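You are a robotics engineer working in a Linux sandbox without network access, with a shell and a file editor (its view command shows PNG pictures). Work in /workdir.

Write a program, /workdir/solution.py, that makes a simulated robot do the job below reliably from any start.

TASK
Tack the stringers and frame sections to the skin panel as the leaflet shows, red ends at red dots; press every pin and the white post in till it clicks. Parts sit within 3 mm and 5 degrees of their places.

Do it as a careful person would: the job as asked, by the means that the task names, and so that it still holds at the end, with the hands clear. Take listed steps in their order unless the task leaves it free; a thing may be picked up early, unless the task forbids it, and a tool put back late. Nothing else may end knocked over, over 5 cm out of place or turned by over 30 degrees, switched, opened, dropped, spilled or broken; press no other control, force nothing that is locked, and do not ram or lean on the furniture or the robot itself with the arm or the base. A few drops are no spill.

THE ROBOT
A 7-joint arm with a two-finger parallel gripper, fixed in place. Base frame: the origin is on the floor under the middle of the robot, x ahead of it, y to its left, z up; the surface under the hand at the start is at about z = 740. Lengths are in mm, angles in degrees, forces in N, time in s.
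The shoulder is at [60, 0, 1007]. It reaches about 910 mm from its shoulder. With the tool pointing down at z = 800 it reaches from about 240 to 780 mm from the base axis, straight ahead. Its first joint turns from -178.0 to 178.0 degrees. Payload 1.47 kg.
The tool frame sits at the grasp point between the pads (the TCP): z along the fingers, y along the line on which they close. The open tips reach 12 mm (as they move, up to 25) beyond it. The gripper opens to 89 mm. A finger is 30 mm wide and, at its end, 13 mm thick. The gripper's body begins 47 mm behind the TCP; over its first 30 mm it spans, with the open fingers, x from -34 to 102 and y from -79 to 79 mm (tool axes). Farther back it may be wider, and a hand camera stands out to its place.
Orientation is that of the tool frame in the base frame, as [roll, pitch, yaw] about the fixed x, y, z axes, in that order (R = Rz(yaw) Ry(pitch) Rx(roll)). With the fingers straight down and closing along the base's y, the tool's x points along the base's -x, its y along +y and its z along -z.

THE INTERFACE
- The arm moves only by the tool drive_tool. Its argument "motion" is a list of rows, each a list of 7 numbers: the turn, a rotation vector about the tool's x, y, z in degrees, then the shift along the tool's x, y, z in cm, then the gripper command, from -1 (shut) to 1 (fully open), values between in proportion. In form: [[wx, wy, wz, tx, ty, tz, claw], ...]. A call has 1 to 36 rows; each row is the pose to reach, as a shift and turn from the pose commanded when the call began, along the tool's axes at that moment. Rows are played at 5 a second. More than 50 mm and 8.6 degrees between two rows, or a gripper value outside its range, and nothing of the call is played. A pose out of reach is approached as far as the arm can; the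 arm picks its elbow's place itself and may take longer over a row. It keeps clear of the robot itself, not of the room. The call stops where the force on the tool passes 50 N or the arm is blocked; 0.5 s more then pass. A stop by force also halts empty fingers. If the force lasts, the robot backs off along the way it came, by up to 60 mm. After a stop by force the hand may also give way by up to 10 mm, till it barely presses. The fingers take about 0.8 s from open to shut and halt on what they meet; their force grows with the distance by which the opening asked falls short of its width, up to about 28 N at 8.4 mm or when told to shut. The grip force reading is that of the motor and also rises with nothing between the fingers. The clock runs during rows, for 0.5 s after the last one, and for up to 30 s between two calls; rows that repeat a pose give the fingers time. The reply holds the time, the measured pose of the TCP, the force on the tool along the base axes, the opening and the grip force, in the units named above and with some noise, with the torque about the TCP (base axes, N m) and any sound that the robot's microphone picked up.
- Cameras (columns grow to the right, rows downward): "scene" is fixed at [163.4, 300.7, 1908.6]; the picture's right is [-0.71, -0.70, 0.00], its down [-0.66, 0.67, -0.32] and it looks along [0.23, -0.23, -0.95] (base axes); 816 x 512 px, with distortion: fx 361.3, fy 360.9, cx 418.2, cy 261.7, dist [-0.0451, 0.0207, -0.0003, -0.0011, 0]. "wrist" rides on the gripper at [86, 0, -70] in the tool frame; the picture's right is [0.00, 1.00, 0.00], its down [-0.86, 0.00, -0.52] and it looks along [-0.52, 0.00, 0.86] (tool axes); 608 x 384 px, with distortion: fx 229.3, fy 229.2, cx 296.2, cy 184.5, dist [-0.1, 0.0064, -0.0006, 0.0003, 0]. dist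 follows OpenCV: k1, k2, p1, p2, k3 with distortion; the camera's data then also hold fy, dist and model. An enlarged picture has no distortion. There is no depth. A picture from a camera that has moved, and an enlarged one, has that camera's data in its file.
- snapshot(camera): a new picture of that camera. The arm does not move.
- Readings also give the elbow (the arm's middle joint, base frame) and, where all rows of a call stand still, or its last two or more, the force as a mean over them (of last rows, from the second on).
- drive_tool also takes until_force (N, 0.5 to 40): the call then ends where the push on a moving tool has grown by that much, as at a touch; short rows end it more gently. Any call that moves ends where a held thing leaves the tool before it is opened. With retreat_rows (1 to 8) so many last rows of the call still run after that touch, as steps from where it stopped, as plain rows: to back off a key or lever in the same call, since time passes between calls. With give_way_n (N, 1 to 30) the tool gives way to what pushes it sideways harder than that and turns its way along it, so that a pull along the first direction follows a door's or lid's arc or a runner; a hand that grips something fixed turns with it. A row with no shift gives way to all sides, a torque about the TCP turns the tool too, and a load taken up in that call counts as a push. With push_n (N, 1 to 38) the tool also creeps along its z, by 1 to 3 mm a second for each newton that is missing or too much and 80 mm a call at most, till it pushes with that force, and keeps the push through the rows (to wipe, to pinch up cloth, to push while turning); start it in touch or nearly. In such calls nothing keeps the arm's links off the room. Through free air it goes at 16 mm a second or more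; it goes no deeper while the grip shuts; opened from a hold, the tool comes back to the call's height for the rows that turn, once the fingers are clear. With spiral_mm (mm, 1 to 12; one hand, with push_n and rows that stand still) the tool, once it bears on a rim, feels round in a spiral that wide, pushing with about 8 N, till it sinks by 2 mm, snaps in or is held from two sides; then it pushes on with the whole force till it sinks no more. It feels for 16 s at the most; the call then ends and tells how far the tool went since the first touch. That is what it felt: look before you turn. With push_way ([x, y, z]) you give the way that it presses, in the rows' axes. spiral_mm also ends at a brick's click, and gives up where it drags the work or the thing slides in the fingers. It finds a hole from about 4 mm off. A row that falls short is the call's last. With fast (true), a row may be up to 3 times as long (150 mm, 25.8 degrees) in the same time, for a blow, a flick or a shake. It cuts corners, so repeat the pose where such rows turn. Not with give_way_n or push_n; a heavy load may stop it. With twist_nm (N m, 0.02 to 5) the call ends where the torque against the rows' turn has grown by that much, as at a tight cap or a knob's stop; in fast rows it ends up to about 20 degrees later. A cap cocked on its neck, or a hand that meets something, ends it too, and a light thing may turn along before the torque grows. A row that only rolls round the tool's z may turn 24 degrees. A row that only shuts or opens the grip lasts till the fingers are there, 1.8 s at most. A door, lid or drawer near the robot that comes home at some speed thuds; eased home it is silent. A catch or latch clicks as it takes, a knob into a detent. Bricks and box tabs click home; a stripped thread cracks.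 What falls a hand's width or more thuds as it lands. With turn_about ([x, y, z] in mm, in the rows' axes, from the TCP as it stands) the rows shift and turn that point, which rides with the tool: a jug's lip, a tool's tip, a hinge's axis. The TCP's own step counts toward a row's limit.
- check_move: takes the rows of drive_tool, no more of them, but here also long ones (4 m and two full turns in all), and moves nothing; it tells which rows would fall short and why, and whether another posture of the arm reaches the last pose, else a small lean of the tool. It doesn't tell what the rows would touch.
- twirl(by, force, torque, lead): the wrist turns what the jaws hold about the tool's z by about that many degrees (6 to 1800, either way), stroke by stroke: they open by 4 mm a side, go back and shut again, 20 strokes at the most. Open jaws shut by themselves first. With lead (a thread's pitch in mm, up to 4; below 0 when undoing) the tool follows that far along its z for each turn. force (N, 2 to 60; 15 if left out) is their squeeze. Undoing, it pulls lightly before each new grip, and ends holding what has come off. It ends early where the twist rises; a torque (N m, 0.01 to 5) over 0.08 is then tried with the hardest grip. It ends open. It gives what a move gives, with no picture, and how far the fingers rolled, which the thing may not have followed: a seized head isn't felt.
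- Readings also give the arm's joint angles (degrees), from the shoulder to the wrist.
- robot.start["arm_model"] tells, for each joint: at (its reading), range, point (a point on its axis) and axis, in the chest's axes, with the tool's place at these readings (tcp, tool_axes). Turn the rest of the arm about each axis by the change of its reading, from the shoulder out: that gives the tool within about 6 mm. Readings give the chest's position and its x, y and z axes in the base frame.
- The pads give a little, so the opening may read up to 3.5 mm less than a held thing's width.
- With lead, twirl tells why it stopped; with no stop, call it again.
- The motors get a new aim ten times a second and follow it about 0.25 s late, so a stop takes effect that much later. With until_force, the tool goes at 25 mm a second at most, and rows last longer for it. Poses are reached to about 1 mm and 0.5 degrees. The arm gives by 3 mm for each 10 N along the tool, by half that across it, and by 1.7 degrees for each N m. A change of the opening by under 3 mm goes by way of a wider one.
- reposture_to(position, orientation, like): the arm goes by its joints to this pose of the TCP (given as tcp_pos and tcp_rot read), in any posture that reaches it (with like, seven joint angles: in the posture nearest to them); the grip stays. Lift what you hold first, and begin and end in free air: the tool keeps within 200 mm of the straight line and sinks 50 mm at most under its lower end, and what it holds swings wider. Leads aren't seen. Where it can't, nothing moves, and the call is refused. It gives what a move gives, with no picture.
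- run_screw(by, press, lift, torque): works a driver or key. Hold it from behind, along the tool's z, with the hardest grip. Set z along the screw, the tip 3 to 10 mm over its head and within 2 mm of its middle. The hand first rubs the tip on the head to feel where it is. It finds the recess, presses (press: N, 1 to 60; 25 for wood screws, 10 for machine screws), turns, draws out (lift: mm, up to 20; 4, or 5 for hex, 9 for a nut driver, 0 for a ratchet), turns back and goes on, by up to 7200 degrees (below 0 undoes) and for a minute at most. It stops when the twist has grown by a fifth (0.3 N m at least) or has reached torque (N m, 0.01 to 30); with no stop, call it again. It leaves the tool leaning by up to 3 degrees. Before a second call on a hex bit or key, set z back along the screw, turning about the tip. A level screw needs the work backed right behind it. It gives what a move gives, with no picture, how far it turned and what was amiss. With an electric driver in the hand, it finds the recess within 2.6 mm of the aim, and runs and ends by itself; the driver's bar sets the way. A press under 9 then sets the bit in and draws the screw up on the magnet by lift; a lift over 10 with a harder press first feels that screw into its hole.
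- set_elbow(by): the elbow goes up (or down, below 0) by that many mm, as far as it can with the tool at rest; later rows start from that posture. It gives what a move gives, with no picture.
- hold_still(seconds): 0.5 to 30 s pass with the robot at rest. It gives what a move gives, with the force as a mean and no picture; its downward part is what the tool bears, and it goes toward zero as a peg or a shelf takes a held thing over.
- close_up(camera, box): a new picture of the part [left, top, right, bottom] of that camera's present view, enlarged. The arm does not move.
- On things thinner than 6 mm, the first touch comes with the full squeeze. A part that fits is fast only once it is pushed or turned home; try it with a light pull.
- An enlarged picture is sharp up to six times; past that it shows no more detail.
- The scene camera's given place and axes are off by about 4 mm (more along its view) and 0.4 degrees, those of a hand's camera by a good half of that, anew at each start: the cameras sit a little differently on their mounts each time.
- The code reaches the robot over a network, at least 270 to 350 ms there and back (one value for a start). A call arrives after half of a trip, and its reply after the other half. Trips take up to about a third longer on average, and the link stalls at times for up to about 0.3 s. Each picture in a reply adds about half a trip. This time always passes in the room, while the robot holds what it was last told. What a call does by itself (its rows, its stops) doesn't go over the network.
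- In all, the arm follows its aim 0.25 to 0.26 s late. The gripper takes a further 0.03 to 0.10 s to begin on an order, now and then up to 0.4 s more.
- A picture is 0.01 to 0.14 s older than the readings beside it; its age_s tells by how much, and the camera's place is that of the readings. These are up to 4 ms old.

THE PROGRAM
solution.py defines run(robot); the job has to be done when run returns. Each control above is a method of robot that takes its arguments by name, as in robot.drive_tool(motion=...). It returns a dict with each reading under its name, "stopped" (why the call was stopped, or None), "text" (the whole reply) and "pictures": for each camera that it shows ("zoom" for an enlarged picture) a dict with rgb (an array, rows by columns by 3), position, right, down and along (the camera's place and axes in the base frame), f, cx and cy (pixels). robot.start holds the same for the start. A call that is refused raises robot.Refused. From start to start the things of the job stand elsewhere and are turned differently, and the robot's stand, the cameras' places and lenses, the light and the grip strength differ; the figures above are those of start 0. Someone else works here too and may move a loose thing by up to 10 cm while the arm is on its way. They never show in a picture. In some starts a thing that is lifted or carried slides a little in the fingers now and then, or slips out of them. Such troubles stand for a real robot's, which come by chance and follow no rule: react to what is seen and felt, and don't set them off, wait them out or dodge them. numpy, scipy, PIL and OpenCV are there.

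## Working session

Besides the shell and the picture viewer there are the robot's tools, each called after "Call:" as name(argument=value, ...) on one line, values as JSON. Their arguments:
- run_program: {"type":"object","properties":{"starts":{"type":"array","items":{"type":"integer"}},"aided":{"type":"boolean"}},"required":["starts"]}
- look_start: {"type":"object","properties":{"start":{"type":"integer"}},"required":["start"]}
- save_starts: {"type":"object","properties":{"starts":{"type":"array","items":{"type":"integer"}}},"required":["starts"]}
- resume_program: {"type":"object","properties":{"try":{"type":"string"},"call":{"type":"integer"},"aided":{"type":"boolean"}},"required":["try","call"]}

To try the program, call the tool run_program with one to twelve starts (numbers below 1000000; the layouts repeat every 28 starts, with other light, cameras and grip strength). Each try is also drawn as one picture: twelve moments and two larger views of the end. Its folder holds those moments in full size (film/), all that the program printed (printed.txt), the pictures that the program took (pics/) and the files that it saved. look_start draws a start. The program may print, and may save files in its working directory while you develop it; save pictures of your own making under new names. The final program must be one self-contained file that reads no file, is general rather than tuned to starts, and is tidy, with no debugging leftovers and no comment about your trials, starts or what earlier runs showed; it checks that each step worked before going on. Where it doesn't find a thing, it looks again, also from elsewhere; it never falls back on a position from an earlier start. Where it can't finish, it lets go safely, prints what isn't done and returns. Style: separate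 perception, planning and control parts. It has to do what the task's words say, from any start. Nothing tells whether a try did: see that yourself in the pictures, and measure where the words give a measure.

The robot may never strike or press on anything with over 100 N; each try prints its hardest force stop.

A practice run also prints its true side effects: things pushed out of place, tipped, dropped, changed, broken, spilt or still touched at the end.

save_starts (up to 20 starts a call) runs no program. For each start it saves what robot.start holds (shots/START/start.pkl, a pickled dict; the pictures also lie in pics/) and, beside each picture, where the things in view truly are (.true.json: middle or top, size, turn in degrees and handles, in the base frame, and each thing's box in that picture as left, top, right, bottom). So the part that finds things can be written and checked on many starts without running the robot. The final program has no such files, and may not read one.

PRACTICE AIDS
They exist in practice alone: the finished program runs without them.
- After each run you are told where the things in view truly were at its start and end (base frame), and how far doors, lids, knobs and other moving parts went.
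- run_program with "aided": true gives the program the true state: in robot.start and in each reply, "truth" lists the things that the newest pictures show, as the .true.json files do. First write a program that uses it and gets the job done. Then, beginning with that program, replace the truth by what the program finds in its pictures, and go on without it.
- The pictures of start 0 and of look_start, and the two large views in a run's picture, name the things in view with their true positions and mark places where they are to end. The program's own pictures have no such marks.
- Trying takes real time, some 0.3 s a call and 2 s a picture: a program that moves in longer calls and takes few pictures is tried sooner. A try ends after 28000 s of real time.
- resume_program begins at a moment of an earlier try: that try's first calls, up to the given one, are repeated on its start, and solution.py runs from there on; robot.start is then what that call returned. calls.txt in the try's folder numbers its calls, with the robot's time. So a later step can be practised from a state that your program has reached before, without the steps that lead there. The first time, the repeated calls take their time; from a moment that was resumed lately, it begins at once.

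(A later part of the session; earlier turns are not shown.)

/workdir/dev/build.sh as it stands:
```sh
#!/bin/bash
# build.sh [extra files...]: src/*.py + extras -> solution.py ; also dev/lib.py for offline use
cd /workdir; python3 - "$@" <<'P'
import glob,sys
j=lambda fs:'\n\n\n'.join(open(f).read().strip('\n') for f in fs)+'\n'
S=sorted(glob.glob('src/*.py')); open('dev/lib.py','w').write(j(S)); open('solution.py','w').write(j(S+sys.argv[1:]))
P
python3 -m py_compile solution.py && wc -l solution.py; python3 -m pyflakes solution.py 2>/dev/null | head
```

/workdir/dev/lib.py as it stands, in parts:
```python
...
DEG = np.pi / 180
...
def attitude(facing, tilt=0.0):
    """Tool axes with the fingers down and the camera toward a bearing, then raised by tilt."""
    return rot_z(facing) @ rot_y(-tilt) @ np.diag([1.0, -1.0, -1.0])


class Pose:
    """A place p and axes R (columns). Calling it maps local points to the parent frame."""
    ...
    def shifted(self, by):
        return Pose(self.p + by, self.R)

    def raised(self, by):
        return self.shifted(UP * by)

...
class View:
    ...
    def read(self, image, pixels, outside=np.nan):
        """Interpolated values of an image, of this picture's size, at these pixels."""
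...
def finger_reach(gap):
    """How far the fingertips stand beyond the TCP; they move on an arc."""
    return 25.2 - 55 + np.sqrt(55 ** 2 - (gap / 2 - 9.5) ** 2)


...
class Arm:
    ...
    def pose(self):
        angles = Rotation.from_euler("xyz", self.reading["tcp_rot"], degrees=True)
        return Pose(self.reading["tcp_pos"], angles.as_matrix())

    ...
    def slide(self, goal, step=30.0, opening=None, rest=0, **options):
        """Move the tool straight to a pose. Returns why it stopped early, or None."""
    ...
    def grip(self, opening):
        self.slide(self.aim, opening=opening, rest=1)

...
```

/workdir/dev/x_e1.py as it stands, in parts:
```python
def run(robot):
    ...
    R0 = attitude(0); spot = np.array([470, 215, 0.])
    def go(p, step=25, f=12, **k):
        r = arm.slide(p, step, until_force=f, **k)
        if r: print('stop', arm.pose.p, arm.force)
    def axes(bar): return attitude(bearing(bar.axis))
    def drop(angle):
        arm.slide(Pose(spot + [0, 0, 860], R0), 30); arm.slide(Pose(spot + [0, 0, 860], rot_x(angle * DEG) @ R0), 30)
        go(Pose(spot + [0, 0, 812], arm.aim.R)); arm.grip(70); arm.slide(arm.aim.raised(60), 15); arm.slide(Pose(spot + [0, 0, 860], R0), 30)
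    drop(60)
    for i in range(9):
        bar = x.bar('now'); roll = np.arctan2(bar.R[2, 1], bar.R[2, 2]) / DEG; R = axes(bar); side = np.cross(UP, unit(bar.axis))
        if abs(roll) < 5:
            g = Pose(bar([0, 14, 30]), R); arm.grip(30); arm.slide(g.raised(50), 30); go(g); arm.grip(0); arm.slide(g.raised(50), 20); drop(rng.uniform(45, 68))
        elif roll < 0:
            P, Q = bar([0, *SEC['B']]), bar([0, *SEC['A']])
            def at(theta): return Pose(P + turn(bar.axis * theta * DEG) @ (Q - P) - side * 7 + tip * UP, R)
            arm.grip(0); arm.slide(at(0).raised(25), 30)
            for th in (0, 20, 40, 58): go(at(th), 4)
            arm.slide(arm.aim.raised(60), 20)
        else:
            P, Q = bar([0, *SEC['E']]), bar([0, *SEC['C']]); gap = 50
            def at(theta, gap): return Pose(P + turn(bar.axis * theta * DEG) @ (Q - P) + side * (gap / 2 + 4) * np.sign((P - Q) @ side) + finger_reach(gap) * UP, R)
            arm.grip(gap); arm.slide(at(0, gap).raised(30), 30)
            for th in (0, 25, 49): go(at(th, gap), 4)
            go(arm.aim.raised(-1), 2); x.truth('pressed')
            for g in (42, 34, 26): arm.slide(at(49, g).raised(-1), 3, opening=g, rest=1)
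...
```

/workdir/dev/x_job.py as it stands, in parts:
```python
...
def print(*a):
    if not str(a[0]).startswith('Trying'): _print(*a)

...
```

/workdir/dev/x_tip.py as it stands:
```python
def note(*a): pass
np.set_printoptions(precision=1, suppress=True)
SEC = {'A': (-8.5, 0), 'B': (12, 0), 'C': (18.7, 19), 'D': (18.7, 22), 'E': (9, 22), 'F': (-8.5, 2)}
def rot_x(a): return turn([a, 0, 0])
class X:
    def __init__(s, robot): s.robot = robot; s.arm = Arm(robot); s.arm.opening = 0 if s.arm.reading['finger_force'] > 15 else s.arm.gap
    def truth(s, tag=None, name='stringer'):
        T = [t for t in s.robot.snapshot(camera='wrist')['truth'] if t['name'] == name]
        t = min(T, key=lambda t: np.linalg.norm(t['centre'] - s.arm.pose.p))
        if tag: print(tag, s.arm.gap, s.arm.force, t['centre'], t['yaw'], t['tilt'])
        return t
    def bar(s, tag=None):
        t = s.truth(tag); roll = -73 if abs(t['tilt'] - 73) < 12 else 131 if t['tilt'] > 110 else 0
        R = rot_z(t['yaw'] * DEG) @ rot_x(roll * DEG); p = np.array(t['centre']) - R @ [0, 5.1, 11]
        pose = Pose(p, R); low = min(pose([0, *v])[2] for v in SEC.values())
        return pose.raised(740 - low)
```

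Call:
resume_program(try="021_start0", call=80, aided=true)

```text
start 0: the program ran to its end; ended at 298 s after 98 calls; force stops 0; side effects: none; picture: runs/027_start0/film.png
truly, at the start (base frame, mm): stringer middle [451.0, 167.0, 751.0], turned 0.0 degrees; frame section middle [476.0, -309.0, 760.0], turned -90.0 degrees; stringer middle [449.0, 230.0, 751.0], turned 1.0 degrees; frame section middle [476.0, -381.0, 760.0], turned -90.0 degrees; gold tack pin middle [277.0, 263.0, 746.0], turned 118.0 degrees; gold tack pin middle [353.0, 345.0, 746.0], turned 118.0 degrees; gold tack pin middle [303.0, 376.0, 746.0], turned 17.0 degrees; gold tack pin middle [393.0, 411.0, 746.0], turned 22.0 degrees; gold tack pin middle [574.0, 378.0, 746.0], turned -160.0 degrees; gold tack pin middle [262.0, 351.0, 746.0], turned -132.0 degrees; black tack pin middle [375.0, -495.0, 746.0], turned 63.0 degrees; black tack pin middle [281.0, -264.0, 746.0], turned -137.0 degrees; black tack pin middle [692.0, -465.0, 746.0], turned 128.0 degrees; black tack pin middle [666.0, -324.0, 746.0], turned 35.0 degrees; black tack pin middle [666.0, -530.0, 746.0], turned 47.0 degrees; black tack pin middle [408.0, -593.0, 746.0], turned 164.0 degrees
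truly, at the end (base frame, mm): stringer middle [495.0, -73.0, 773.0], turned -90.0 degrees; frame section middle [476.0, -309.0, 760.0], turned -90.0 degrees; stringer middle [470.0, 226.0, 751.0], turned 1.0 degrees; frame section middle [476.0, -381.0, 760.0], turned -90.0 degrees; gold tack pin middle [277.0, 263.0, 746.0], turned 118.0 degrees; gold tack pin middle [353.0, 345.0, 746.0], turned 118.0 degrees; gold tack pin middle [303.0, 376.0, 746.0], turned 17.0 degrees; gold tack pin middle [393.0, 411.0, 746.0], turned 22.0 degrees; gold tack pin middle [574.0, 378.0, 746.0], turned -160.0 degrees; gold tack pin middle [262.0, 351.0, 746.0], turned -132.0 degrees; black tack pin middle [375.0, -495.0, 746.0], turned 63.0 degrees; black tack pin middle [281.0, -264.0, 746.0], turned -137.0 degrees; black tack pin middle [692.0, -465.0, 746.0], turned 128.0 degrees; black tack pin middle [666.0, -324.0, 746.0], turned 35.0 degrees; black tack pin middle [666.0, -530.0, 746.0], turned 47.0 degrees; black tack pin middle [408.0, -593.0, 746.0], turned 164.0 degrees
now 69.9 [-0.5 -0.5  0.7] [471.0, 218.0, 751.0] 0.0 0
now 70.0 [ 0.3 -0.3 -0.4] [471.0, 277.0, 750.0] 0.0 73
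now 0.1 [ 0.2 -0.2  0.1] [471.0, 278.0, 750.0] 0.0 73
now 0.1 [-0.5  0.1  0.1] [471.0, 260.0, 751.0] 0.0 0
now 70.4 [-0.1 -1.3 -0.3] [470.0, 227.0, 751.0] 0.0 0
now 70.0 [0.4 0.6 0.7] [471.0, 207.0, 751.0] -1.0 0
now 70.2 [-0.2  0.6 -0.3] [470.0, 236.0, 750.0] 0.0 73
now 0.0 [-0.2 -0.3 -0.1] [470.0, 237.0, 750.0] 0.0 73
now 0.0 [-0.7  0.  -1.3] [470.0, 222.0, 751.0] 0.0 0
```

```bash
cd /workdir && python3 - <<'E'
s=open('dev/x_e1.py').read()
s=s.replace("    drop(60)\n    for i in range(9):","""    def to_bc():
        arm.slide(Pose(spot + [0, 0, 860], R0), 30); arm.slide(Pose(spot + [0, 0, 860], rot_x(-42 * DEG) @ R0), 30)
        go(Pose(spot + [0, 0, 775], arm.aim.R)); arm.slide(arm.aim.raised(6), 5); arm.grip(30); arm.slide(arm.aim.shifted([0, 25, 35]), 15); arm.slide(Pose(spot + [0, 0, 860], R0), 30)
    to_bc(); made = 0
    for i in range(8):""")
s=s.replace("drop(rng.uniform(45, 68))","to_bc()")
s=s.replace("        elif roll < 0:\n","""        elif roll < 0 and made < 2 and i > 0:
            made += 1
            Rg = np.column_stack([bar.R[:, 0], bar.R[:, 2], bar.R[:, 1]]); Rg[:, 1] = np.cross(Rg[:, 2], Rg[:, 0])
            g = Pose(bar([0, 4 - finger_reach(2), 1]), Rg); arm.grip(16); arm.slide(g.raised(50), 30); go(g.shifted(-Rg[:, 2] * 20)); go(g); arm.grip(0); arm.slide(g.raised(60), 20); x.truth('pinched')
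            arm.slide(Pose(spot + [0, -20, 860], rot_x(-58 * DEG) @ R0), 30); go(Pose(spot + [0, -20, 792], arm.aim.R)); x.truth('over'); arm.grip(30); arm.slide(arm.aim.shifted([0, 30, 30]), 15); arm.slide(Pose(spot + [0, 0, 860], R0), 30)
        elif roll < 0:
""")
s=s.replace("for th in (0, 20, 40, 58): go(at(th), 4)","for th in (0, 20, 40, 58): go(at(th), 4); i or x.truth(f'{th} {arm.pose.p - at(th).p}')")
open('dev/x_e1.py','w').write(s)
E
dev/build.sh dev/x_tip.py dev/x_e1.py
```

```text
2181 solution.py
```

Call:
resume_program(try="021_start0", call=80, aided=true)

```text
start 0: the program ran to its end; ended at 332 s after 111 calls; force stops 0; side effects: none; picture: runs/028_start0/film.png
truly, at the start (base frame, mm): stringer middle [451.0, 167.0, 751.0], turned 0.0 degrees; frame section middle [476.0, -309.0, 760.0], turned -90.0 degrees; stringer middle [449.0, 230.0, 751.0], turned 1.0 degrees; frame section middle [476.0, -381.0, 760.0], turned -90.0 degrees; gold tack pin middle [277.0, 263.0, 746.0], turned 118.0 degrees; gold tack pin middle [353.0, 345.0, 746.0], turned 118.0 degrees; gold tack pin middle [303.0, 376.0, 746.0], turned 17.0 degrees; gold tack pin middle [393.0, 411.0, 746.0], turned 22.0 degrees; gold tack pin middle [574.0, 378.0, 746.0], turned -160.0 degrees; gold tack pin middle [262.0, 351.0, 746.0], turned -132.0 degrees; black tack pin middle [375.0, -495.0, 746.0], turned 63.0 degrees; black tack pin middle [281.0, -264.0, 746.0], turned -137.0 degrees; black tack pin middle [692.0, -465.0, 746.0], turned 128.0 degrees; black tack pin middle [666.0, -324.0, 746.0], turned 35.0 degrees; black tack pin middle [666.0, -530.0, 746.0], turned 47.0 degrees; black tack pin middle [408.0, -593.0, 746.0], turned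 164.0 degrees
truly, at the end (base frame, mm): stringer middle [495.0, -73.0, 773.0], turned -90.0 degrees; frame section middle [476.0, -309.0, 760.0], turned -90.0 degrees; stringer middle [470.0, 194.0, 751.0], turned -1.0 degrees; frame section middle [476.0, -381.0, 760.0], turned -90.0 degrees; gold tack pin middle [277.0, 263.0, 746.0], turned 118.0 degrees; gold tack pin middle [353.0, 345.0, 746.0], turned 118.0 degrees; gold tack pin middle [303.0, 376.0, 746.0], turned 17.0 degrees; gold tack pin middle [393.0, 411.0, 746.0], turned 22.0 degrees; gold tack pin middle [574.0, 378.0, 746.0], turned -160.0 degrees; gold tack pin middle [262.0, 351.0, 746.0], turned -132.0 degrees; black tack pin middle [375.0, -495.0, 746.0], turned 63.0 degrees; black tack pin middle [281.0, -264.0, 746.0], turned -137.0 degrees; black tack pin middle [692.0, -465.0, 746.0], turned 128.0 degrees; black tack pin middle [666.0, -324.0, 746.0], turned 35.0 degrees; black tack pin middle [666.0, -530.0, 746.0], turned 47.0 degrees; black tack pin middle [408.0, -593.0, 746.0], turned 164.0 degrees
now 30.1 [-0.3  0.2  0. ] [472.0, 195.0, 751.0] 0.0 0
now 29.8 [0.9 0.6 0.9] [471.0, 196.0, 751.0] 0.0 0
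now 30.1 [ 0.7  0.  -0.5] [470.0, 196.0, 751.0] 0.0 0
now 30.0 [ 0.1 -0.7  0.3] [470.0, 196.0, 751.0] 0.0 0
now 30.0 [0.1 0.1 0.1] [470.0, 196.0, 751.0] 0.0 0
now 30.0 [-0.7  0.2  0.2] [469.0, 196.0, 751.0] 0.0 0
now 30.2 [-0.2 -0.5 -0.7] [471.0, 195.0, 751.0] 0.0 0
now 30.0 [ 0.  -0.4  0.1] [470.0, 196.0, 751.0] 0.0 0
```

```bash
cd /workdir && sed -i 's/arm.slide(arm.aim.shifted(\[0, 25, 35\]), 15)/arm.slide(arm.aim.shifted([0, 40, 22]), 10); arm.slide(arm.aim.raised(50), 20)/; s/arm.slide(arm.aim.shifted(\[0, 30, 30\]), 15)/arm.slide(arm.aim.shifted([0, 45, 15]), 15); arm.slide(arm.aim.raised(50), 20)/' dev/x_e1.py; dev/build.sh dev/x_tip.py dev/x_e1.py
```

```text
2181 solution.py
```

Call:
resume_program(try="021_start0", call=80, aided=true)

```text
start 0: the program ran to its end; ended at 351 s after 120 calls; force stops 0; side effects: none; picture: runs/029_start0/film.png
truly, at the start (base frame, mm): stringer middle [451.0, 167.0, 751.0], turned 0.0 degrees; frame section middle [476.0, -309.0, 760.0], turned -90.0 degrees; stringer middle [449.0, 230.0, 751.0], turned 1.0 degrees; frame section middle [476.0, -381.0, 760.0], turned -90.0 degrees; gold tack pin middle [277.0, 263.0, 746.0], turned 118.0 degrees; gold tack pin middle [353.0, 345.0, 746.0], turned 118.0 degrees; gold tack pin middle [303.0, 376.0, 746.0], turned 17.0 degrees; gold tack pin middle [393.0, 411.0, 746.0], turned 22.0 degrees; gold tack pin middle [574.0, 378.0, 746.0], turned -160.0 degrees; gold tack pin middle [262.0, 351.0, 746.0], turned -132.0 degrees; black tack pin middle [375.0, -495.0, 746.0], turned 63.0 degrees; black tack pin middle [281.0, -264.0, 746.0], turned -137.0 degrees; black tack pin middle [692.0, -465.0, 746.0], turned 128.0 degrees; black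 tack pin middle [666.0, -324.0, 746.0], turned 35.0 degrees; black tack pin middle [666.0, -530.0, 746.0], turned 47.0 degrees; black tack pin middle [408.0, -593.0, 746.0], turned 164.0 degrees
truly, at the end (base frame, mm): stringer middle [495.0, -73.0, 773.0], turned -90.0 degrees; frame section middle [476.0, -309.0, 760.0], turned -90.0 degrees; stringer middle [471.0, 194.0, 751.0], turned 0.0 degrees; frame section middle [476.0, -381.0, 760.0], turned -90.0 degrees; gold tack pin middle [277.0, 263.0, 746.0], turned 118.0 degrees; gold tack pin middle [353.0, 345.0, 746.0], turned 118.0 degrees; gold tack pin middle [303.0, 376.0, 746.0], turned 17.0 degrees; gold tack pin middle [393.0, 411.0, 746.0], turned 22.0 degrees; gold tack pin middle [574.0, 378.0, 746.0], turned -160.0 degrees; gold tack pin middle [262.0, 351.0, 746.0], turned -132.0 degrees; black tack pin middle [375.0, -495.0, 746.0], turned 63.0 degrees; black tack pin middle [281.0, -264.0, 746.0], turned -137.0 degrees; black tack pin middle [692.0, -465.0, 746.0], turned 128.0 degrees; black tack pin middle [666.0, -324.0, 746.0], turned 35.0 degrees; black tack pin middle [666.0, -530.0, 746.0], turned 47.0 degrees; black tack pin middle [408.0, -593.0, 746.0], turned 164.0 degrees
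now 30.1 [ 0.6 -0.9  0.5] [472.0, 195.0, 751.0] 0.0 0
now 29.9 [ 0.5  0.3 -0.1] [471.0, 196.0, 751.0] 0.0 0
now 30.2 [ 0.2 -0.4 -0.6] [470.0, 196.0, 751.0] 0.0 0
now 29.8 [ 0.5 -0.6 -0.3] [471.0, 197.0, 751.0] 0.0 0
now 30.2 [ 0.6  0.3 -0.1] [470.0, 194.0, 751.0] -1.0 0
now 30.1 [-0.1  0.2  0.1] [470.0, 196.0, 751.0] 1.0 0
now 30.0 [ 0.1 -1.4  0.5] [470.0, 195.0, 751.0] 0.0 0
now 29.8 [ 0.7 -0.4  0.3] [471.0, 195.0, 751.0] 0.0 0
```

```bash
cd /workdir && cat > dev/x_e2.py <<'E'
def run(robot):
    x = X(robot); arm = x.arm; tip = finger_reach(0)
    R0 = attitude(0); spot = np.array([470, 215, 0.])
    def go(p, step=25, f=12, **k):
        r = arm.slide(p, step, until_force=f, **k)
        if r: print('stop', arm.pose.p, arm.force)
    arm.slide(Pose(spot + [0, 0, 860], R0), 30); arm.slide(Pose(spot + [0, 0, 860], rot_x(-42 * DEG) @ R0), 30)
    go(Pose(spot + [0, 0, 781], arm.aim.R)); x.truth('down')
    for g in (14, 20, 30): arm.grip(g); x.truth(g)
    for i in range(4): arm.slide(arm.aim.shifted([0, 10, 5]), 10); x.truth(i)
    arm.slide(arm.aim.raised(50), 20); x.truth('up')
E
dev/build.sh dev/x_tip.py dev/x_e2.py
```

```text
2150 solution.py
```

Call:
resume_program(try="021_start0", call=80, aided=true)

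```text
start 0: the program ran to its end; ended at 153 s after 20 calls; force stops 0; side effects: none; picture: runs/030_start0/film.png
truly, at the start (base frame, mm): stringer middle [451.0, 167.0, 751.0], turned 0.0 degrees; frame section middle [476.0, -309.0, 760.0], turned -90.0 degrees; stringer middle [449.0, 230.0, 751.0], turned 1.0 degrees; frame section middle [476.0, -381.0, 760.0], turned -90.0 degrees; gold tack pin middle [277.0, 263.0, 746.0], turned 118.0 degrees; gold tack pin middle [353.0, 345.0, 746.0], turned 118.0 degrees; gold tack pin middle [303.0, 376.0, 746.0], turned 17.0 degrees; gold tack pin middle [393.0, 411.0, 746.0], turned 22.0 degrees; gold tack pin middle [574.0, 378.0, 746.0], turned -160.0 degrees; gold tack pin middle [262.0, 351.0, 746.0], turned -132.0 degrees; black tack pin middle [375.0, -495.0, 746.0], turned 63.0 degrees; black tack pin middle [281.0, -264.0, 746.0], turned -137.0 degrees; black tack pin middle [692.0, -465.0, 746.0], turned 128.0 degrees; black tack pin middle [666.0, -324.0, 746.0], turned 35.0 degrees; black tack pin middle [666.0, -530.0, 746.0], turned 47.0 degrees; black tack pin middle [408.0, -593.0, 746.0], turned 164.0 degrees
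truly, at the end (base frame, mm): stringer middle [495.0, -73.0, 773.0], turned -90.0 degrees; frame section middle [476.0, -309.0, 760.0], turned -90.0 degrees; stringer middle [471.0, 192.0, 751.0], turned 0.0 degrees; frame section middle [476.0, -381.0, 760.0], turned -90.0 degrees; gold tack pin middle [277.0, 263.0, 746.0], turned 118.0 degrees; gold tack pin middle [353.0, 345.0, 746.0], turned 118.0 degrees; gold tack pin middle [303.0, 376.0, 746.0], turned 17.0 degrees; gold tack pin middle [393.0, 411.0, 746.0], turned 22.0 degrees; gold tack pin middle [262.0, 351.0, 746.0], turned -132.0 degrees; black tack pin middle [375.0, -495.0, 746.0], turned 63.0 degrees; black tack pin middle [281.0, -264.0, 746.0], turned -137.0 degrees; black tack pin middle [692.0, -465.0, 746.0], turned 128.0 degrees; black tack pin middle [666.0, -324.0, 746.0], turned 35.0 degrees; black tack pin middle [666.0, -530.0, 746.0], turned 47.0 degrees; black tack pin middle [408.0, -593.0, 746.0], turned 164.0 degrees; white cable post middle [635.0, -265.0, 749.0], turned 164.0 degrees
down 8.7 [-0.1 -0.1 -0.9] [472.0, 195.0, 772.0] 0.0 40
14 13.9 [-0.2  0.2 -0.3] [471.0, 192.0, 751.0] 0.0 1
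20 20.2 [ 0.1  0.1 -0.2] [471.0, 192.0, 751.0] 0.0 0
30 30.0 [-0.1  0.2 -0.2] [471.0, 192.0, 751.0] 0.0 0
1 30.0 [-0.4  0.6  0. ] [471.0, 192.0, 751.0] 0.0 0
2 30.0 [ 0.5  0.5 -0.1] [471.0, 192.0, 751.0] 0.0 0
3 30.0 [0.1 0.2 0.6] [471.0, 192.0, 751.0] 0.0 0
up 30.0 [0.3 0.2 0.3] [471.0, 192.0, 751.0] 0.0 0
```

```bash
cd /workdir && wc -l src/* dev/*.py && cat dev/build.sh
```

```text
   170 src/00_head.py
   140 src/10_drawing.py
   137 src/20_view.py
    63 src/25_panel.py
   136 src/30_study.py
    90 src/32_bars.py
   218 src/34_pins.py
   166 src/40_kinematics.py
   167 src/45_paths.py
   219 src/50_grasps.py
   132 src/60_arm.py
   148 src/70_lookout.py
   189 src/75_hands.py
   136 src/80_job.py
    67 dev/b1.py
   141 dev/b2.py
    36 dev/ba0.py
    25 dev/base0.py
    10 dev/calls.py
    10 dev/ed.py
    12 dev/hand.py
    40 dev/ik1.py
    76 dev/k2.py
    36 dev/kin0.py
  2119 dev/lib.py
    10 dev/m1.py
    24 dev/sheet.py
  2065 dev/sol_020.py
    14 dev/t1.py
    29 dev/t2.py
    22 dev/t3.py
    16 dev/t4.py
    40 dev/t5.py
    20 dev/t6.py
     8 dev/t7.py
    11 dev/t8.py
    45 dev/t9.py
    51 dev/util.py
    42 dev/x_e1.py
    11 dev/x_e2.py
    43 dev/x_job.py
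    36 dev/x_log.py
    31 dev/x_survey.py
    16 dev/x_tip.py
  7217 total
#!/bin/bash
# build.sh [extra files...]: src/*.py + extras -> solution.py ; also dev/lib.py for offline use
cd /workdir; python3 - "$@" <<'P'
import glob,sys
j=lambda fs:'\n\n\n'.join(open(f).read().strip('\n') for f in fs)+'\n'
S=sorted(glob.glob('src/*.py')); open('dev/lib.py','w').write(j(S)); open('solution.py','w').write(j(S+sys.argv[1:]))
P
python3 -m py_compile solution.py && wc -l solution.py; python3 -m pyflakes solution.py 2>/dev/null | head
```

```bash
cd /workdir && cat src/00_head.py src/10_drawing.py src/20_view.py src/25_panel.py
```

```text
"""Tack two stringers and two frame sections to the skin panel, then set the white post.

Parts of this file: geometry, the drawing of the workpiece and its bench, perception,
planning, control, and the job itself. Lengths are in mm, angles in radians unless a
name or a docstring says degrees, forces in N.
"""
import functools
import itertools
from dataclasses import dataclass

import cv2
import numpy as np
from scipy.optimize import least_squares
from scipy.spatial.transform import Rotation


class Trouble(Exception):
    """A step did not work; the caller may look again and retry."""


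# ======================================================================================
# Geometry
# ======================================================================================

UP = np.array([0.0, 0.0, 1.0])
DEG = np.pi / 180


def unit(v):
    v = np.asarray(v, float)
    return v / (np.linalg.norm(v, axis=-1, keepdims=True) + 1e-12)


def heading(angle):
    """Level unit vectors at these bearings."""
    return np.stack([np.cos(angle), np.sin(angle), np.zeros_like(angle, float)], -1)


def bearing(v):
    return np.arctan2(v[1], v[0])


def wrap(angle):
    return (angle + np.pi) % (2 * np.pi) - np.pi


def angle_between(a, b):
    return np.arccos(np.clip(np.dot(unit(a), unit(b)), -1, 1))


def rot_y(angle):
    a = np.asarray(angle, float)
    c, s, o, i = np.cos(a), np.sin(a), np.zeros_like(a), np.ones_like(a)
    return np.stack([c, o, s, o, i, o, -s, o, c], -1).reshape(a.shape + (3, 3))


def rot_z(angle):
    a = np.asarray(angle, float)
    c, s, o, i = np.cos(a), np.sin(a), np.zeros_like(a), np.ones_like(a)
    return np.stack([c, -s, o, s, c, o, o, o, i], -1).reshape(a.shape + (3, 3))


def turn(rotvec):
    return Rotation.from_rotvec(rotvec).as_matrix()


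def turn_between(a, b):
    """The least turn that takes direction a to direction b."""
    axis = np.cross(a, b)
    return turn(unit(axis) * np.arctan2(np.linalg.norm(axis), np.dot(a, b)))


def attitude(facing, tilt=0.0):
    """Tool axes with the fingers down and the camera toward a bearing, then raised by tilt."""
    return rot_z(facing) @ rot_y(-tilt) @ np.diag([1.0, -1.0, -1.0])


class Pose:
    """A place p and axes R (columns). Calling it maps local points to the parent frame."""

    def __init__(self, p=(0, 0, 0), R=None):
        self.p = np.array(p, float)
        self.R = np.eye(3) if R is None else np.array(R, float)

    def __call__(self, points):
        return np.asarray(points, float) @ self.R.T + self.p

    def __matmul__(self, other):
        return Pose(self(other.p), self.R @ other.R)

    def local(self, points):
        return (np.asarray(points, float) - self.p) @ self.R

    def inverse(self):
        return Pose(-self.p @ self.R, self.R.T)

    def shifted(self, by):
        return Pose(self.p + by, self.R)

    def raised(self, by):
        return self.shifted(UP * by)

    def nudged(self, step):
        """Shifted by step[:3] and turned by step[3:], both along its own axes."""
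        return self @ Pose(step[:3], turn(step[3:6]))

    def offset(self, other):
        """Shift and rotation vector from this pose to another, along its own axes."""
        return self.local(other.p), Rotation.from_matrix(self.R.T @ other.R).as_rotvec()

    def aligned(self, other):
        """Moved to another pose's place and x axis, without rolling about that axis."""
        return Pose(other.p, turn_between(self.axis, other.axis) @ self.R)

    @property
    def axis(self):
        return self.R[:, 0]


def pose_along(p, axis):
    """A pose with its x along axis and its y level."""
    x = unit(axis)
    y = unit(np.cross(UP, x)) if abs(x[2]) < 0.9999 else np.array([0.0, 1.0, 0.0])
    y = unit(y - x * (x @ y))
    return Pose(p, np.column_stack([x, y, np.cross(x, y)]))


@dataclass
class Solid:
    """A box, or a cylinder along its x, by its middle and half sizes."""
    pose: Pose
    half: np.ndarray
    round: bool = False

    def at(self, pose):
        return Solid(pose @ self.pose, self.half, self.round)

    def corners(self):
        """Points whose convex hull is the solid."""
        if self.round:
            a = np.arange(12) * np.pi / 6
            shape = [(x, y, z) for x in (-1, 1) for y, z in zip(np.cos(a), np.sin(a))]
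        else:
            shape = list(itertools.product((-1, 1), repeat=3))
        return self.pose(np.array(shape) * self.half)

    def surface(self, step=12.0):
        """Points on the faces of the box round it."""
        return self.pose(shell(*[(-half, half) for half in self.half], step))


def box(x, y, z):
    """A box from its spans."""
    spans = np.array([x, y, z], float)
    return Solid(Pose(spans.mean(1)), np.ptp(spans, axis=1) / 2)


def rod(x, radius):
    return Solid(Pose([np.mean(x), 0, 0]), np.array([np.ptp(x) / 2, radius, radius]), True)


def shell(x, y, z, step):
    """Points on the faces of a box given by its spans."""
    axes = [np.linspace(a, b, int(np.ceil(abs(b - a) / step)) + 1) for a, b in (x, y, z)]
    grid = np.stack(np.meshgrid(*axes, indexing="ij"), -1)
    inner = np.zeros(grid.shape[:3], bool)
    inner[1:-1, 1:-1, 1:-1] = True
    return grid[~inner]


# ======================================================================================
# The drawing: parts, panel and bench
# ======================================================================================
# Panel frame: origin in the middle of the skin, x toward the leaflet, y to the left.

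@dataclass(eq=False)
class PinKind:
    """A turned part. Its x runs from the head to the point; outline lists (x, radius)."""
    name: str
    outline: list
    shoulder: float
    solids: list
    holes: list
    seat: float
    droop: float

    @property
    def head(self):
        return self.outline[0][0]

    @property
    def point(self):
        return self.outline[-1][0]

    @property
    def radius(self):
        return max(r for _, r in self.outline)

    @property
    def shank(self):
        return self.point - self.shoulder

    @property
    def places(self):
        return [Pose([x, y, self.seat + self.shoulder], rot_y(np.pi / 2)) for x, y in self.holes]

    def lying(self, spot, direction):
        """Its middle and axis at rest on a level surface, where its point droops a little."""
        height = self.radius + (self.head + 8) * self.droop
        return spot + height * UP, unit(unit(direction * [1, 1, 0]) - self.droop * UP)


@dataclass(eq=False)
class BarKind:
    """A Z-section. Its x runs along its holes, away from the red end; y is toward the web."""
    name: str
    half_length: float
    height: float
    flange: float
    edge: float
    web: tuple
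    lip: float
    feet: list
    holes: list
    places: list

    @property
    def solids(self):
        along = (-self.half_length, self.half_length)
        return ([box(foot, (self.edge, self.web[1]), (0, self.flange)) for foot in self.feet]
                + [box(along, self.web, (0, self.height)),
                   box(along, (self.web[0], self.lip), (self.height - 3, self.height))])

    @property
    def spine(self):
        """The y midway between the two faces that the fingers grip."""
        return (self.web[0] + self.lip) / 2

    @property
    def cap(self):
        """The middle of the top of the red end."""
        return np.array([7 - self.half_length, self.spine, self.height])


def tack_pin(name, shank, holes, seat):
    outline = [(-25, 6.5), (-24.5, 7), (-21, 7), (-20, 6), (7, 6), (11, 4.5),
               (11, shank), (20.5, shank), (25, 0.5)]
    solids = [rod((-25, -21), 7), rod((-21, 11), 6), rod((11, 25), shank)]
    return PinKind(name, outline, 11, solids, holes, seat, 0.048)


STRINGER = BarKind("stringer", 160, 22, 2, -8.5, (9, 12), 18.7, [(-160, 160)],
                   [(-150, 3.2), (-120, 2.6), (0, 2.6), (120, 2.6), (150, 3.2)],
                   [Pose([x, 0, 0], rot_z(-np.pi / 2)) for x in (50, -50)])
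FRAME = BarKind("frame section", 115, 40, 2.5, -11, (19, 22), 29,
                [(-115, -64), (-26.5, 36.5), (73, 115)],
                [(-108, 3.3), (-88, 3.4), (0, 3.4), (88, 3.4), (108, 3.3)],
                [Pose([0, y, 0]) for y in (65, -65)])
GOLD = tack_pin("gold pin", 2.0, [(x, y) for x in (50, -50) for y in (120, 0, -120)],
                STRINGER.flange)
BLACK = tack_pin("black pin", 2.8, [(x, y) for y in (65, -65) for x in (88, 0, -88)],
                 FRAME.flange)
POST = PinKind("white post",
               [(-21, 8.5), (-20.5, 9), (-18, 9), (-15.5, 6.5), (3.5, 6.5), (5.5, 9), (9, 9),
                (9, 2.9), (17, 2.9), (21, 1)],
               9, [rod((-21, -17), 9), rod((-17, 5), 6.5), rod((5, 9), 9), rod((9, 21), 2.9)],
               [(0, 130)], 0.0, 0.0)
PIN_KINDS = (GOLD, BLACK, POST)

SKIN_HOLES = np.array([(x, y, 0) for kind in PIN_KINDS for x, y in kind.holes], float)
RED_DOTS = np.array([(50, 165, 0), (-50, 165, 0), (-121, 65, 0), (-121, -65, 0)], float)
DOWELS = [place([kind.holes[end][0], 0, 0])
          for kind in (STRINGER, FRAME) for place in kind.places for end in (0, -1)]
SKIN_HALF = (125, 175)
BENCH_Z = -22.0
BENCH_X, BENCH_Y = (-200, 470), (-650, 650)
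NOMINAL_BENCH_HEIGHT = 740.0

PANEL_BASE = box((-131, 131), (-181, 181), (BENCH_Z, 0))
RACKS = [box((-125, 125), (y - 18, y + 18), (BENCH_Z, BENCH_Z + 18)) for y in (385, -385)] + [
    box((-151, -119), (-286, -254), (BENCH_Z, BENCH_Z + 18))]
LEAFLET_HALF_WIDTH = 210
LEAFLET_SLOPE = Pose(R=rot_y(35 * DEG))
LEAFLET = box((-3, 300), (-214, 214), (-2, 335)).at(LEAFLET_SLOPE)
LEAFLET_ZONE = box((0, 320), (-320, 320), (0, 350)).at(Pose([225, 0, BENCH_Z]) @ LEAFLET_SLOPE)
SURROUNDINGS = [
    box((325, 460), (-585, -445), (BENCH_Z, BENCH_Z + 40)),
    box((335, 460), (410, 560), (BENCH_Z, BENCH_Z + 60)),
    box((480, 900), (-2000, 2000), (BENCH_Z, 1500)),
    box((-200, 480), (720, 1500), (BENCH_Z, 80)),
    box((-200, 480), (-1500, -720), (BENCH_Z, 80))]


@dataclass(eq=False)
class Thing:
    """A part somewhere on the bench."""
    kind: object
    pose: Pose
    score: float = 1.0
    placed: bool = False

    @property
    def solids(self):
        return [solid.at(self.pose) for solid in self.kind.solids]

    @property
    def corners(self):
        return np.vstack([solid.corners() for solid in self.solids])


# ======================================================================================
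# Perception: pictures
# ======================================================================================

class View:
    """A picture with its camera, and the hand's state if the camera rides on the hand."""

    def __init__(self, picture, correction=None, tool=None, gap=None):
        self.rgb = np.asarray(picture["rgb"])[..., :3].astype(np.float32)
        u, _, v = np.linalg.svd(np.array([picture[k] for k in ("right", "down", "along")]).T)
        self.given = Pose(picture["position"], u @ v)
        self.camera = self.given @ (correction or Pose())
        self.focal = np.array([picture["f"], picture.get("fy", picture["f"])], float)
        self.centre = np.array([picture["cx"], picture["cy"]], float) - 0.25
        self.bulge = list(picture.get("dist", (0, 0)))[:2]
        self.tool, self.gap = tool, gap

    def project(self, points, camera=None):
        local = (camera or self.camera).local(points)
        flat = local[..., :2] / np.maximum(local[..., 2:], 1e-3)
        if any(self.bulge):
            r2 = np.minimum((flat ** 2).sum(-1, keepdims=True), 3.5)
            flat *= 1 + r2 * (self.bulge[0] + r2 * self.bulge[1])
        return self.centre + self.focal * flat

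    def rays(self, pixels):
        """Unit rays in the base frame through pixels of an undistorted picture."""
        flat = (np.asarray(pixels, float) - self.centre) / self.focal
        return unit(np.concatenate([flat, np.ones_like(flat[..., :1])], -1) @ self.camera.R.T)

    def on_level(self, pixels, z):
        rays = self.rays(pixels)
        return self.camera.p + rays * (z - self.camera.p[2]) / np.minimum(rays[..., 2:], -1e-3)

    def scale(self, point):
        """Pixels per mm at a point."""
        return self.focal[0] / self.camera.local(point)[..., 2]

    def read(self, image, pixels, outside=np.nan):
        """Interpolated values of an image, of this picture's size, at these pixels."""
        shape = pixels.shape[:-1]
        flat = np.clip(pixels.reshape(-1, 2), -9e3, 9e3).astype(np.float32)
        count = len(flat)
        rows = np.resize(flat, (count // 1024 + 1, 1024, 2))
        values = cv2.remap(image, rows, None, cv2.INTER_LINEAR, borderValue=(outside,) * 4)
        return values.reshape((-1,) + image.shape[2:])[:count].reshape(shape + image.shape[2:])

    def sample(self, image, points, outside=np.nan):
        return self.read(image, self.project(points), outside)

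    def cover(self, hulls, grow=0):
        """Mask of the pixels covered by the convex hulls of some point sets."""
        mask = np.zeros(self.rgb.shape[:2], np.uint8)
        for points in hulls:
            points = points[self.camera.local(points)[:, 2] > 5]
            if len(points) > 2:
                outline = cv2.convexHull(np.clip(self.project(points), -2e4, 2e4).astype(np.float32))
                cv2.fillConvexPoly(mask, np.round(outline * 8).astype(np.int32), 1, shift=3)
        return cv2.dilate(mask, disc(grow)) > 0

    def hand_mask(self, grow=4):
        """Mask of the pixels in which the hand sees itself."""
        if self.tool is None:
            return np.zeros(self.rgb.shape[:2], bool)
        face, tip = self.gap / 2, finger_reach(self.gap)
        parts = [box((-30, 33), (-56, 56), (-66, -47))]
        for side in (1, -1):
            parts += [box((-16, 16), (side * face, side * (face + 14)), (tip - 45, tip)),
                      box((-15, 15), (side * face, side * (face + 36)), (-60, tip - 42))]
        return self.cover([part.at(self.tool).corners() for part in parts], grow)


def disc(radius):
    size = 2 * int(round(radius)) + 1
    return cv2.getStructuringElement(cv2.MORPH_ELLIPSE, (size, size))


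def level_grid(frame, x, y, step, z=0.0):
    """Points (rows along x, columns along y) on a level of a frame."""
    xs, ys = np.meshgrid(np.arange(x[0], x[1] + step / 2, step),
                         np.arange(y[0], y[1] + step / 2, step), indexing="ij")
    return frame(np.stack([xs, ys, np.full_like(xs, z, float)], -1))


def blobs(mask):
    """Pixel index arrays (rows, columns) of a mask's connected parts, largest first."""
    count, labels, stats, _ = cv2.connectedComponentsWithStats(mask.astype(np.uint8))
    order = 1 + np.argsort(-stats[1:, cv2.CC_STAT_AREA])
    return [np.nonzero(labels == i) for i in order[:min(count, 80)]]


def is_green(rgb):
    r, g, b = np.moveaxis(rgb, -1, 0)
    return (g > 1.05 * r + 1) & (g > 1.14 * b) & (g < 1.85 * b)


def is_red(rgb):
    r, g, b = np.moveaxis(rgb, -1, 0)
    return (r > 1.6 * g + 8) & (r > 1.5 * b) & (g < 1.45 * b + 12)


def find_hole(view, frame, radius, search, lighter=0.0):
    """Middle of a dark round hole near the origin of a frame, in its xy plane, or None.

    `lighter` is a picture that is added to the lightness to bring out the hole's rim.
    """
    step = radius / 10
    reach = search + 1.8 * radius
    grid = level_grid(frame, (-reach, reach), (-reach, reach), step)
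    patch = view.sample(np.log(view.rgb[..., 1] + 12) + lighter, grid)
    hidden = view.sample(view.hand_mask().astype(np.float32), grid, 1.0) > 0
    patch[hidden] = np.nan
    if np.isnan(patch).mean() > 0.6:
        return None
    r = np.hypot(*np.mgrid[-17:18, -17:18])
    model = np.clip(r - 9.5, 0, 1).astype(np.float32)
    lost = cv2.matchTemplate(np.isnan(patch).astype(np.float32), (r < 14).astype(np.float32),
                             cv2.TM_CCORR) > 0.5
    patch = np.nan_to_num(patch, nan=float(np.nanmedian(patch)))
    fit = cv2.matchTemplate(patch, cv2.GaussianBlur(model, (0, 0), 1.2), cv2.TM_CCOEFF_NORMED)
    fit[lost] = 0
    i, j = np.unravel_index(fit.argmax(), fit.shape)
    if fit[i, j] < 0.6 or not (0 < i < fit.shape[0] - 1 and 0 < j < fit.shape[1] - 1):
        return None
    window = patch[i:i + 35, j:j + 35]
    if np.median(window[r > 12]) - np.median(window[r < 7]) < 0.15:
        return None
    di, dj = peak(fit[i - 1:i + 2, j]), peak(fit[i, j - 1:j + 2])
    return grid[i + 17, j + 17] + frame.R @ [di * step, dj * step, 0]


def peak(three):
    """Offset of a parabola's top from the middle one of three samples."""
    a, b, c = three
    return np.clip((a - c) / (2 * np.minimum(a - 2 * b + c, -1e-9)), -1, 1)


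# ======================================================================================
# Perception: the panel, and the hand camera's true mounting
# ======================================================================================

def green_patch(views, z):
    """Points of the largest green area that the views show on a level, within reach."""
    grid = level_grid(Pose(), (-500, 1000), (-900, 900), 3, z)
    green = np.zeros(grid.shape[:2], bool)
    for view in views:
        green |= is_green(view.sample(view.rgb, grid, 0.0))
    green &= np.linalg.norm(grid[..., :2], axis=-1) < 950
    parts = blobs(cv2.morphologyEx(green.astype(np.uint8), cv2.MORPH_OPEN, disc(5)))
    return grid[parts[0]] if parts and len(parts[0][0]) > 600 else None


def find_panel(view, z):
    """The panel's pose from a view of all of it: its green oblong, turned by the red dots."""
    patch = green_patch([view], z)
    if patch is None:
        return None
    middle, size, angle = cv2.minAreaRect(patch[:, :2].astype(np.float32))
    if abs(np.sort(size) - 2 * np.array(SKIN_HALF)).max() > 25:
        return None
    across = angle * DEG + (0 if size[0] < size[1] else np.pi / 2)
    red = (view.rgb[..., 0] + 10) / (view.rgb[..., 1] + 10)

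    def dots_seen(pose):
        return sum(view.sample(red, level_grid(pose @ Pose(dot), (-7, 7), (-7, 7), 1), 0.0)
                   .max() > 1.25 for dot in RED_DOTS)
    pose = max((Pose([*middle, z], rot_z(across + half)) for half in (0, np.pi)), key=dots_seen)
    return pose if dots_seen(pose) >= 2 else None


def calibrate(views, panel, search):
    """Fit the panel's pose and the camera's mounting error to the skin's holes in all views.

    Returns the pose, the correction and the typical residual in mm.
    """
    sightings = []
    for view in views:
        found = [(hole, find_hole(view, panel @ Pose(hole), 2.6, search)) for hole in SKIN_HOLES]
        found = [(hole, view.project(seen)) for hole, seen in found if seen is not None]
        if len(found) >= 3:
            sightings.append((view, *map(np.array, zip(*found))))
    if not sightings:
        raise Trouble("the skin's holes are not seen")

    def unpack(x):
        return panel.nudged(np.r_[x[:3], 0, 0, x[3] / 200]), Pose(x[4:7], turn(x[7:] / 200))

    def errors(x):
        pose, correction = unpack(x)
        return np.concatenate([
            (view.project(pose(holes), view.given @ correction) - pixels).ravel()
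            / view.scale(pose.p) for view, holes, pixels in sightings])

    def with_prior(x):
        return np.r_[errors(x), x[4:7] * 0.04, x[7:] * 0.1]
    x = least_squares(with_prior, np.zeros(10)).x
    x = least_squares(with_prior, x, loss="cauchy", f_scale=0.25).x
    return (*unpack(x), float(np.median(abs(errors(x)))))
```

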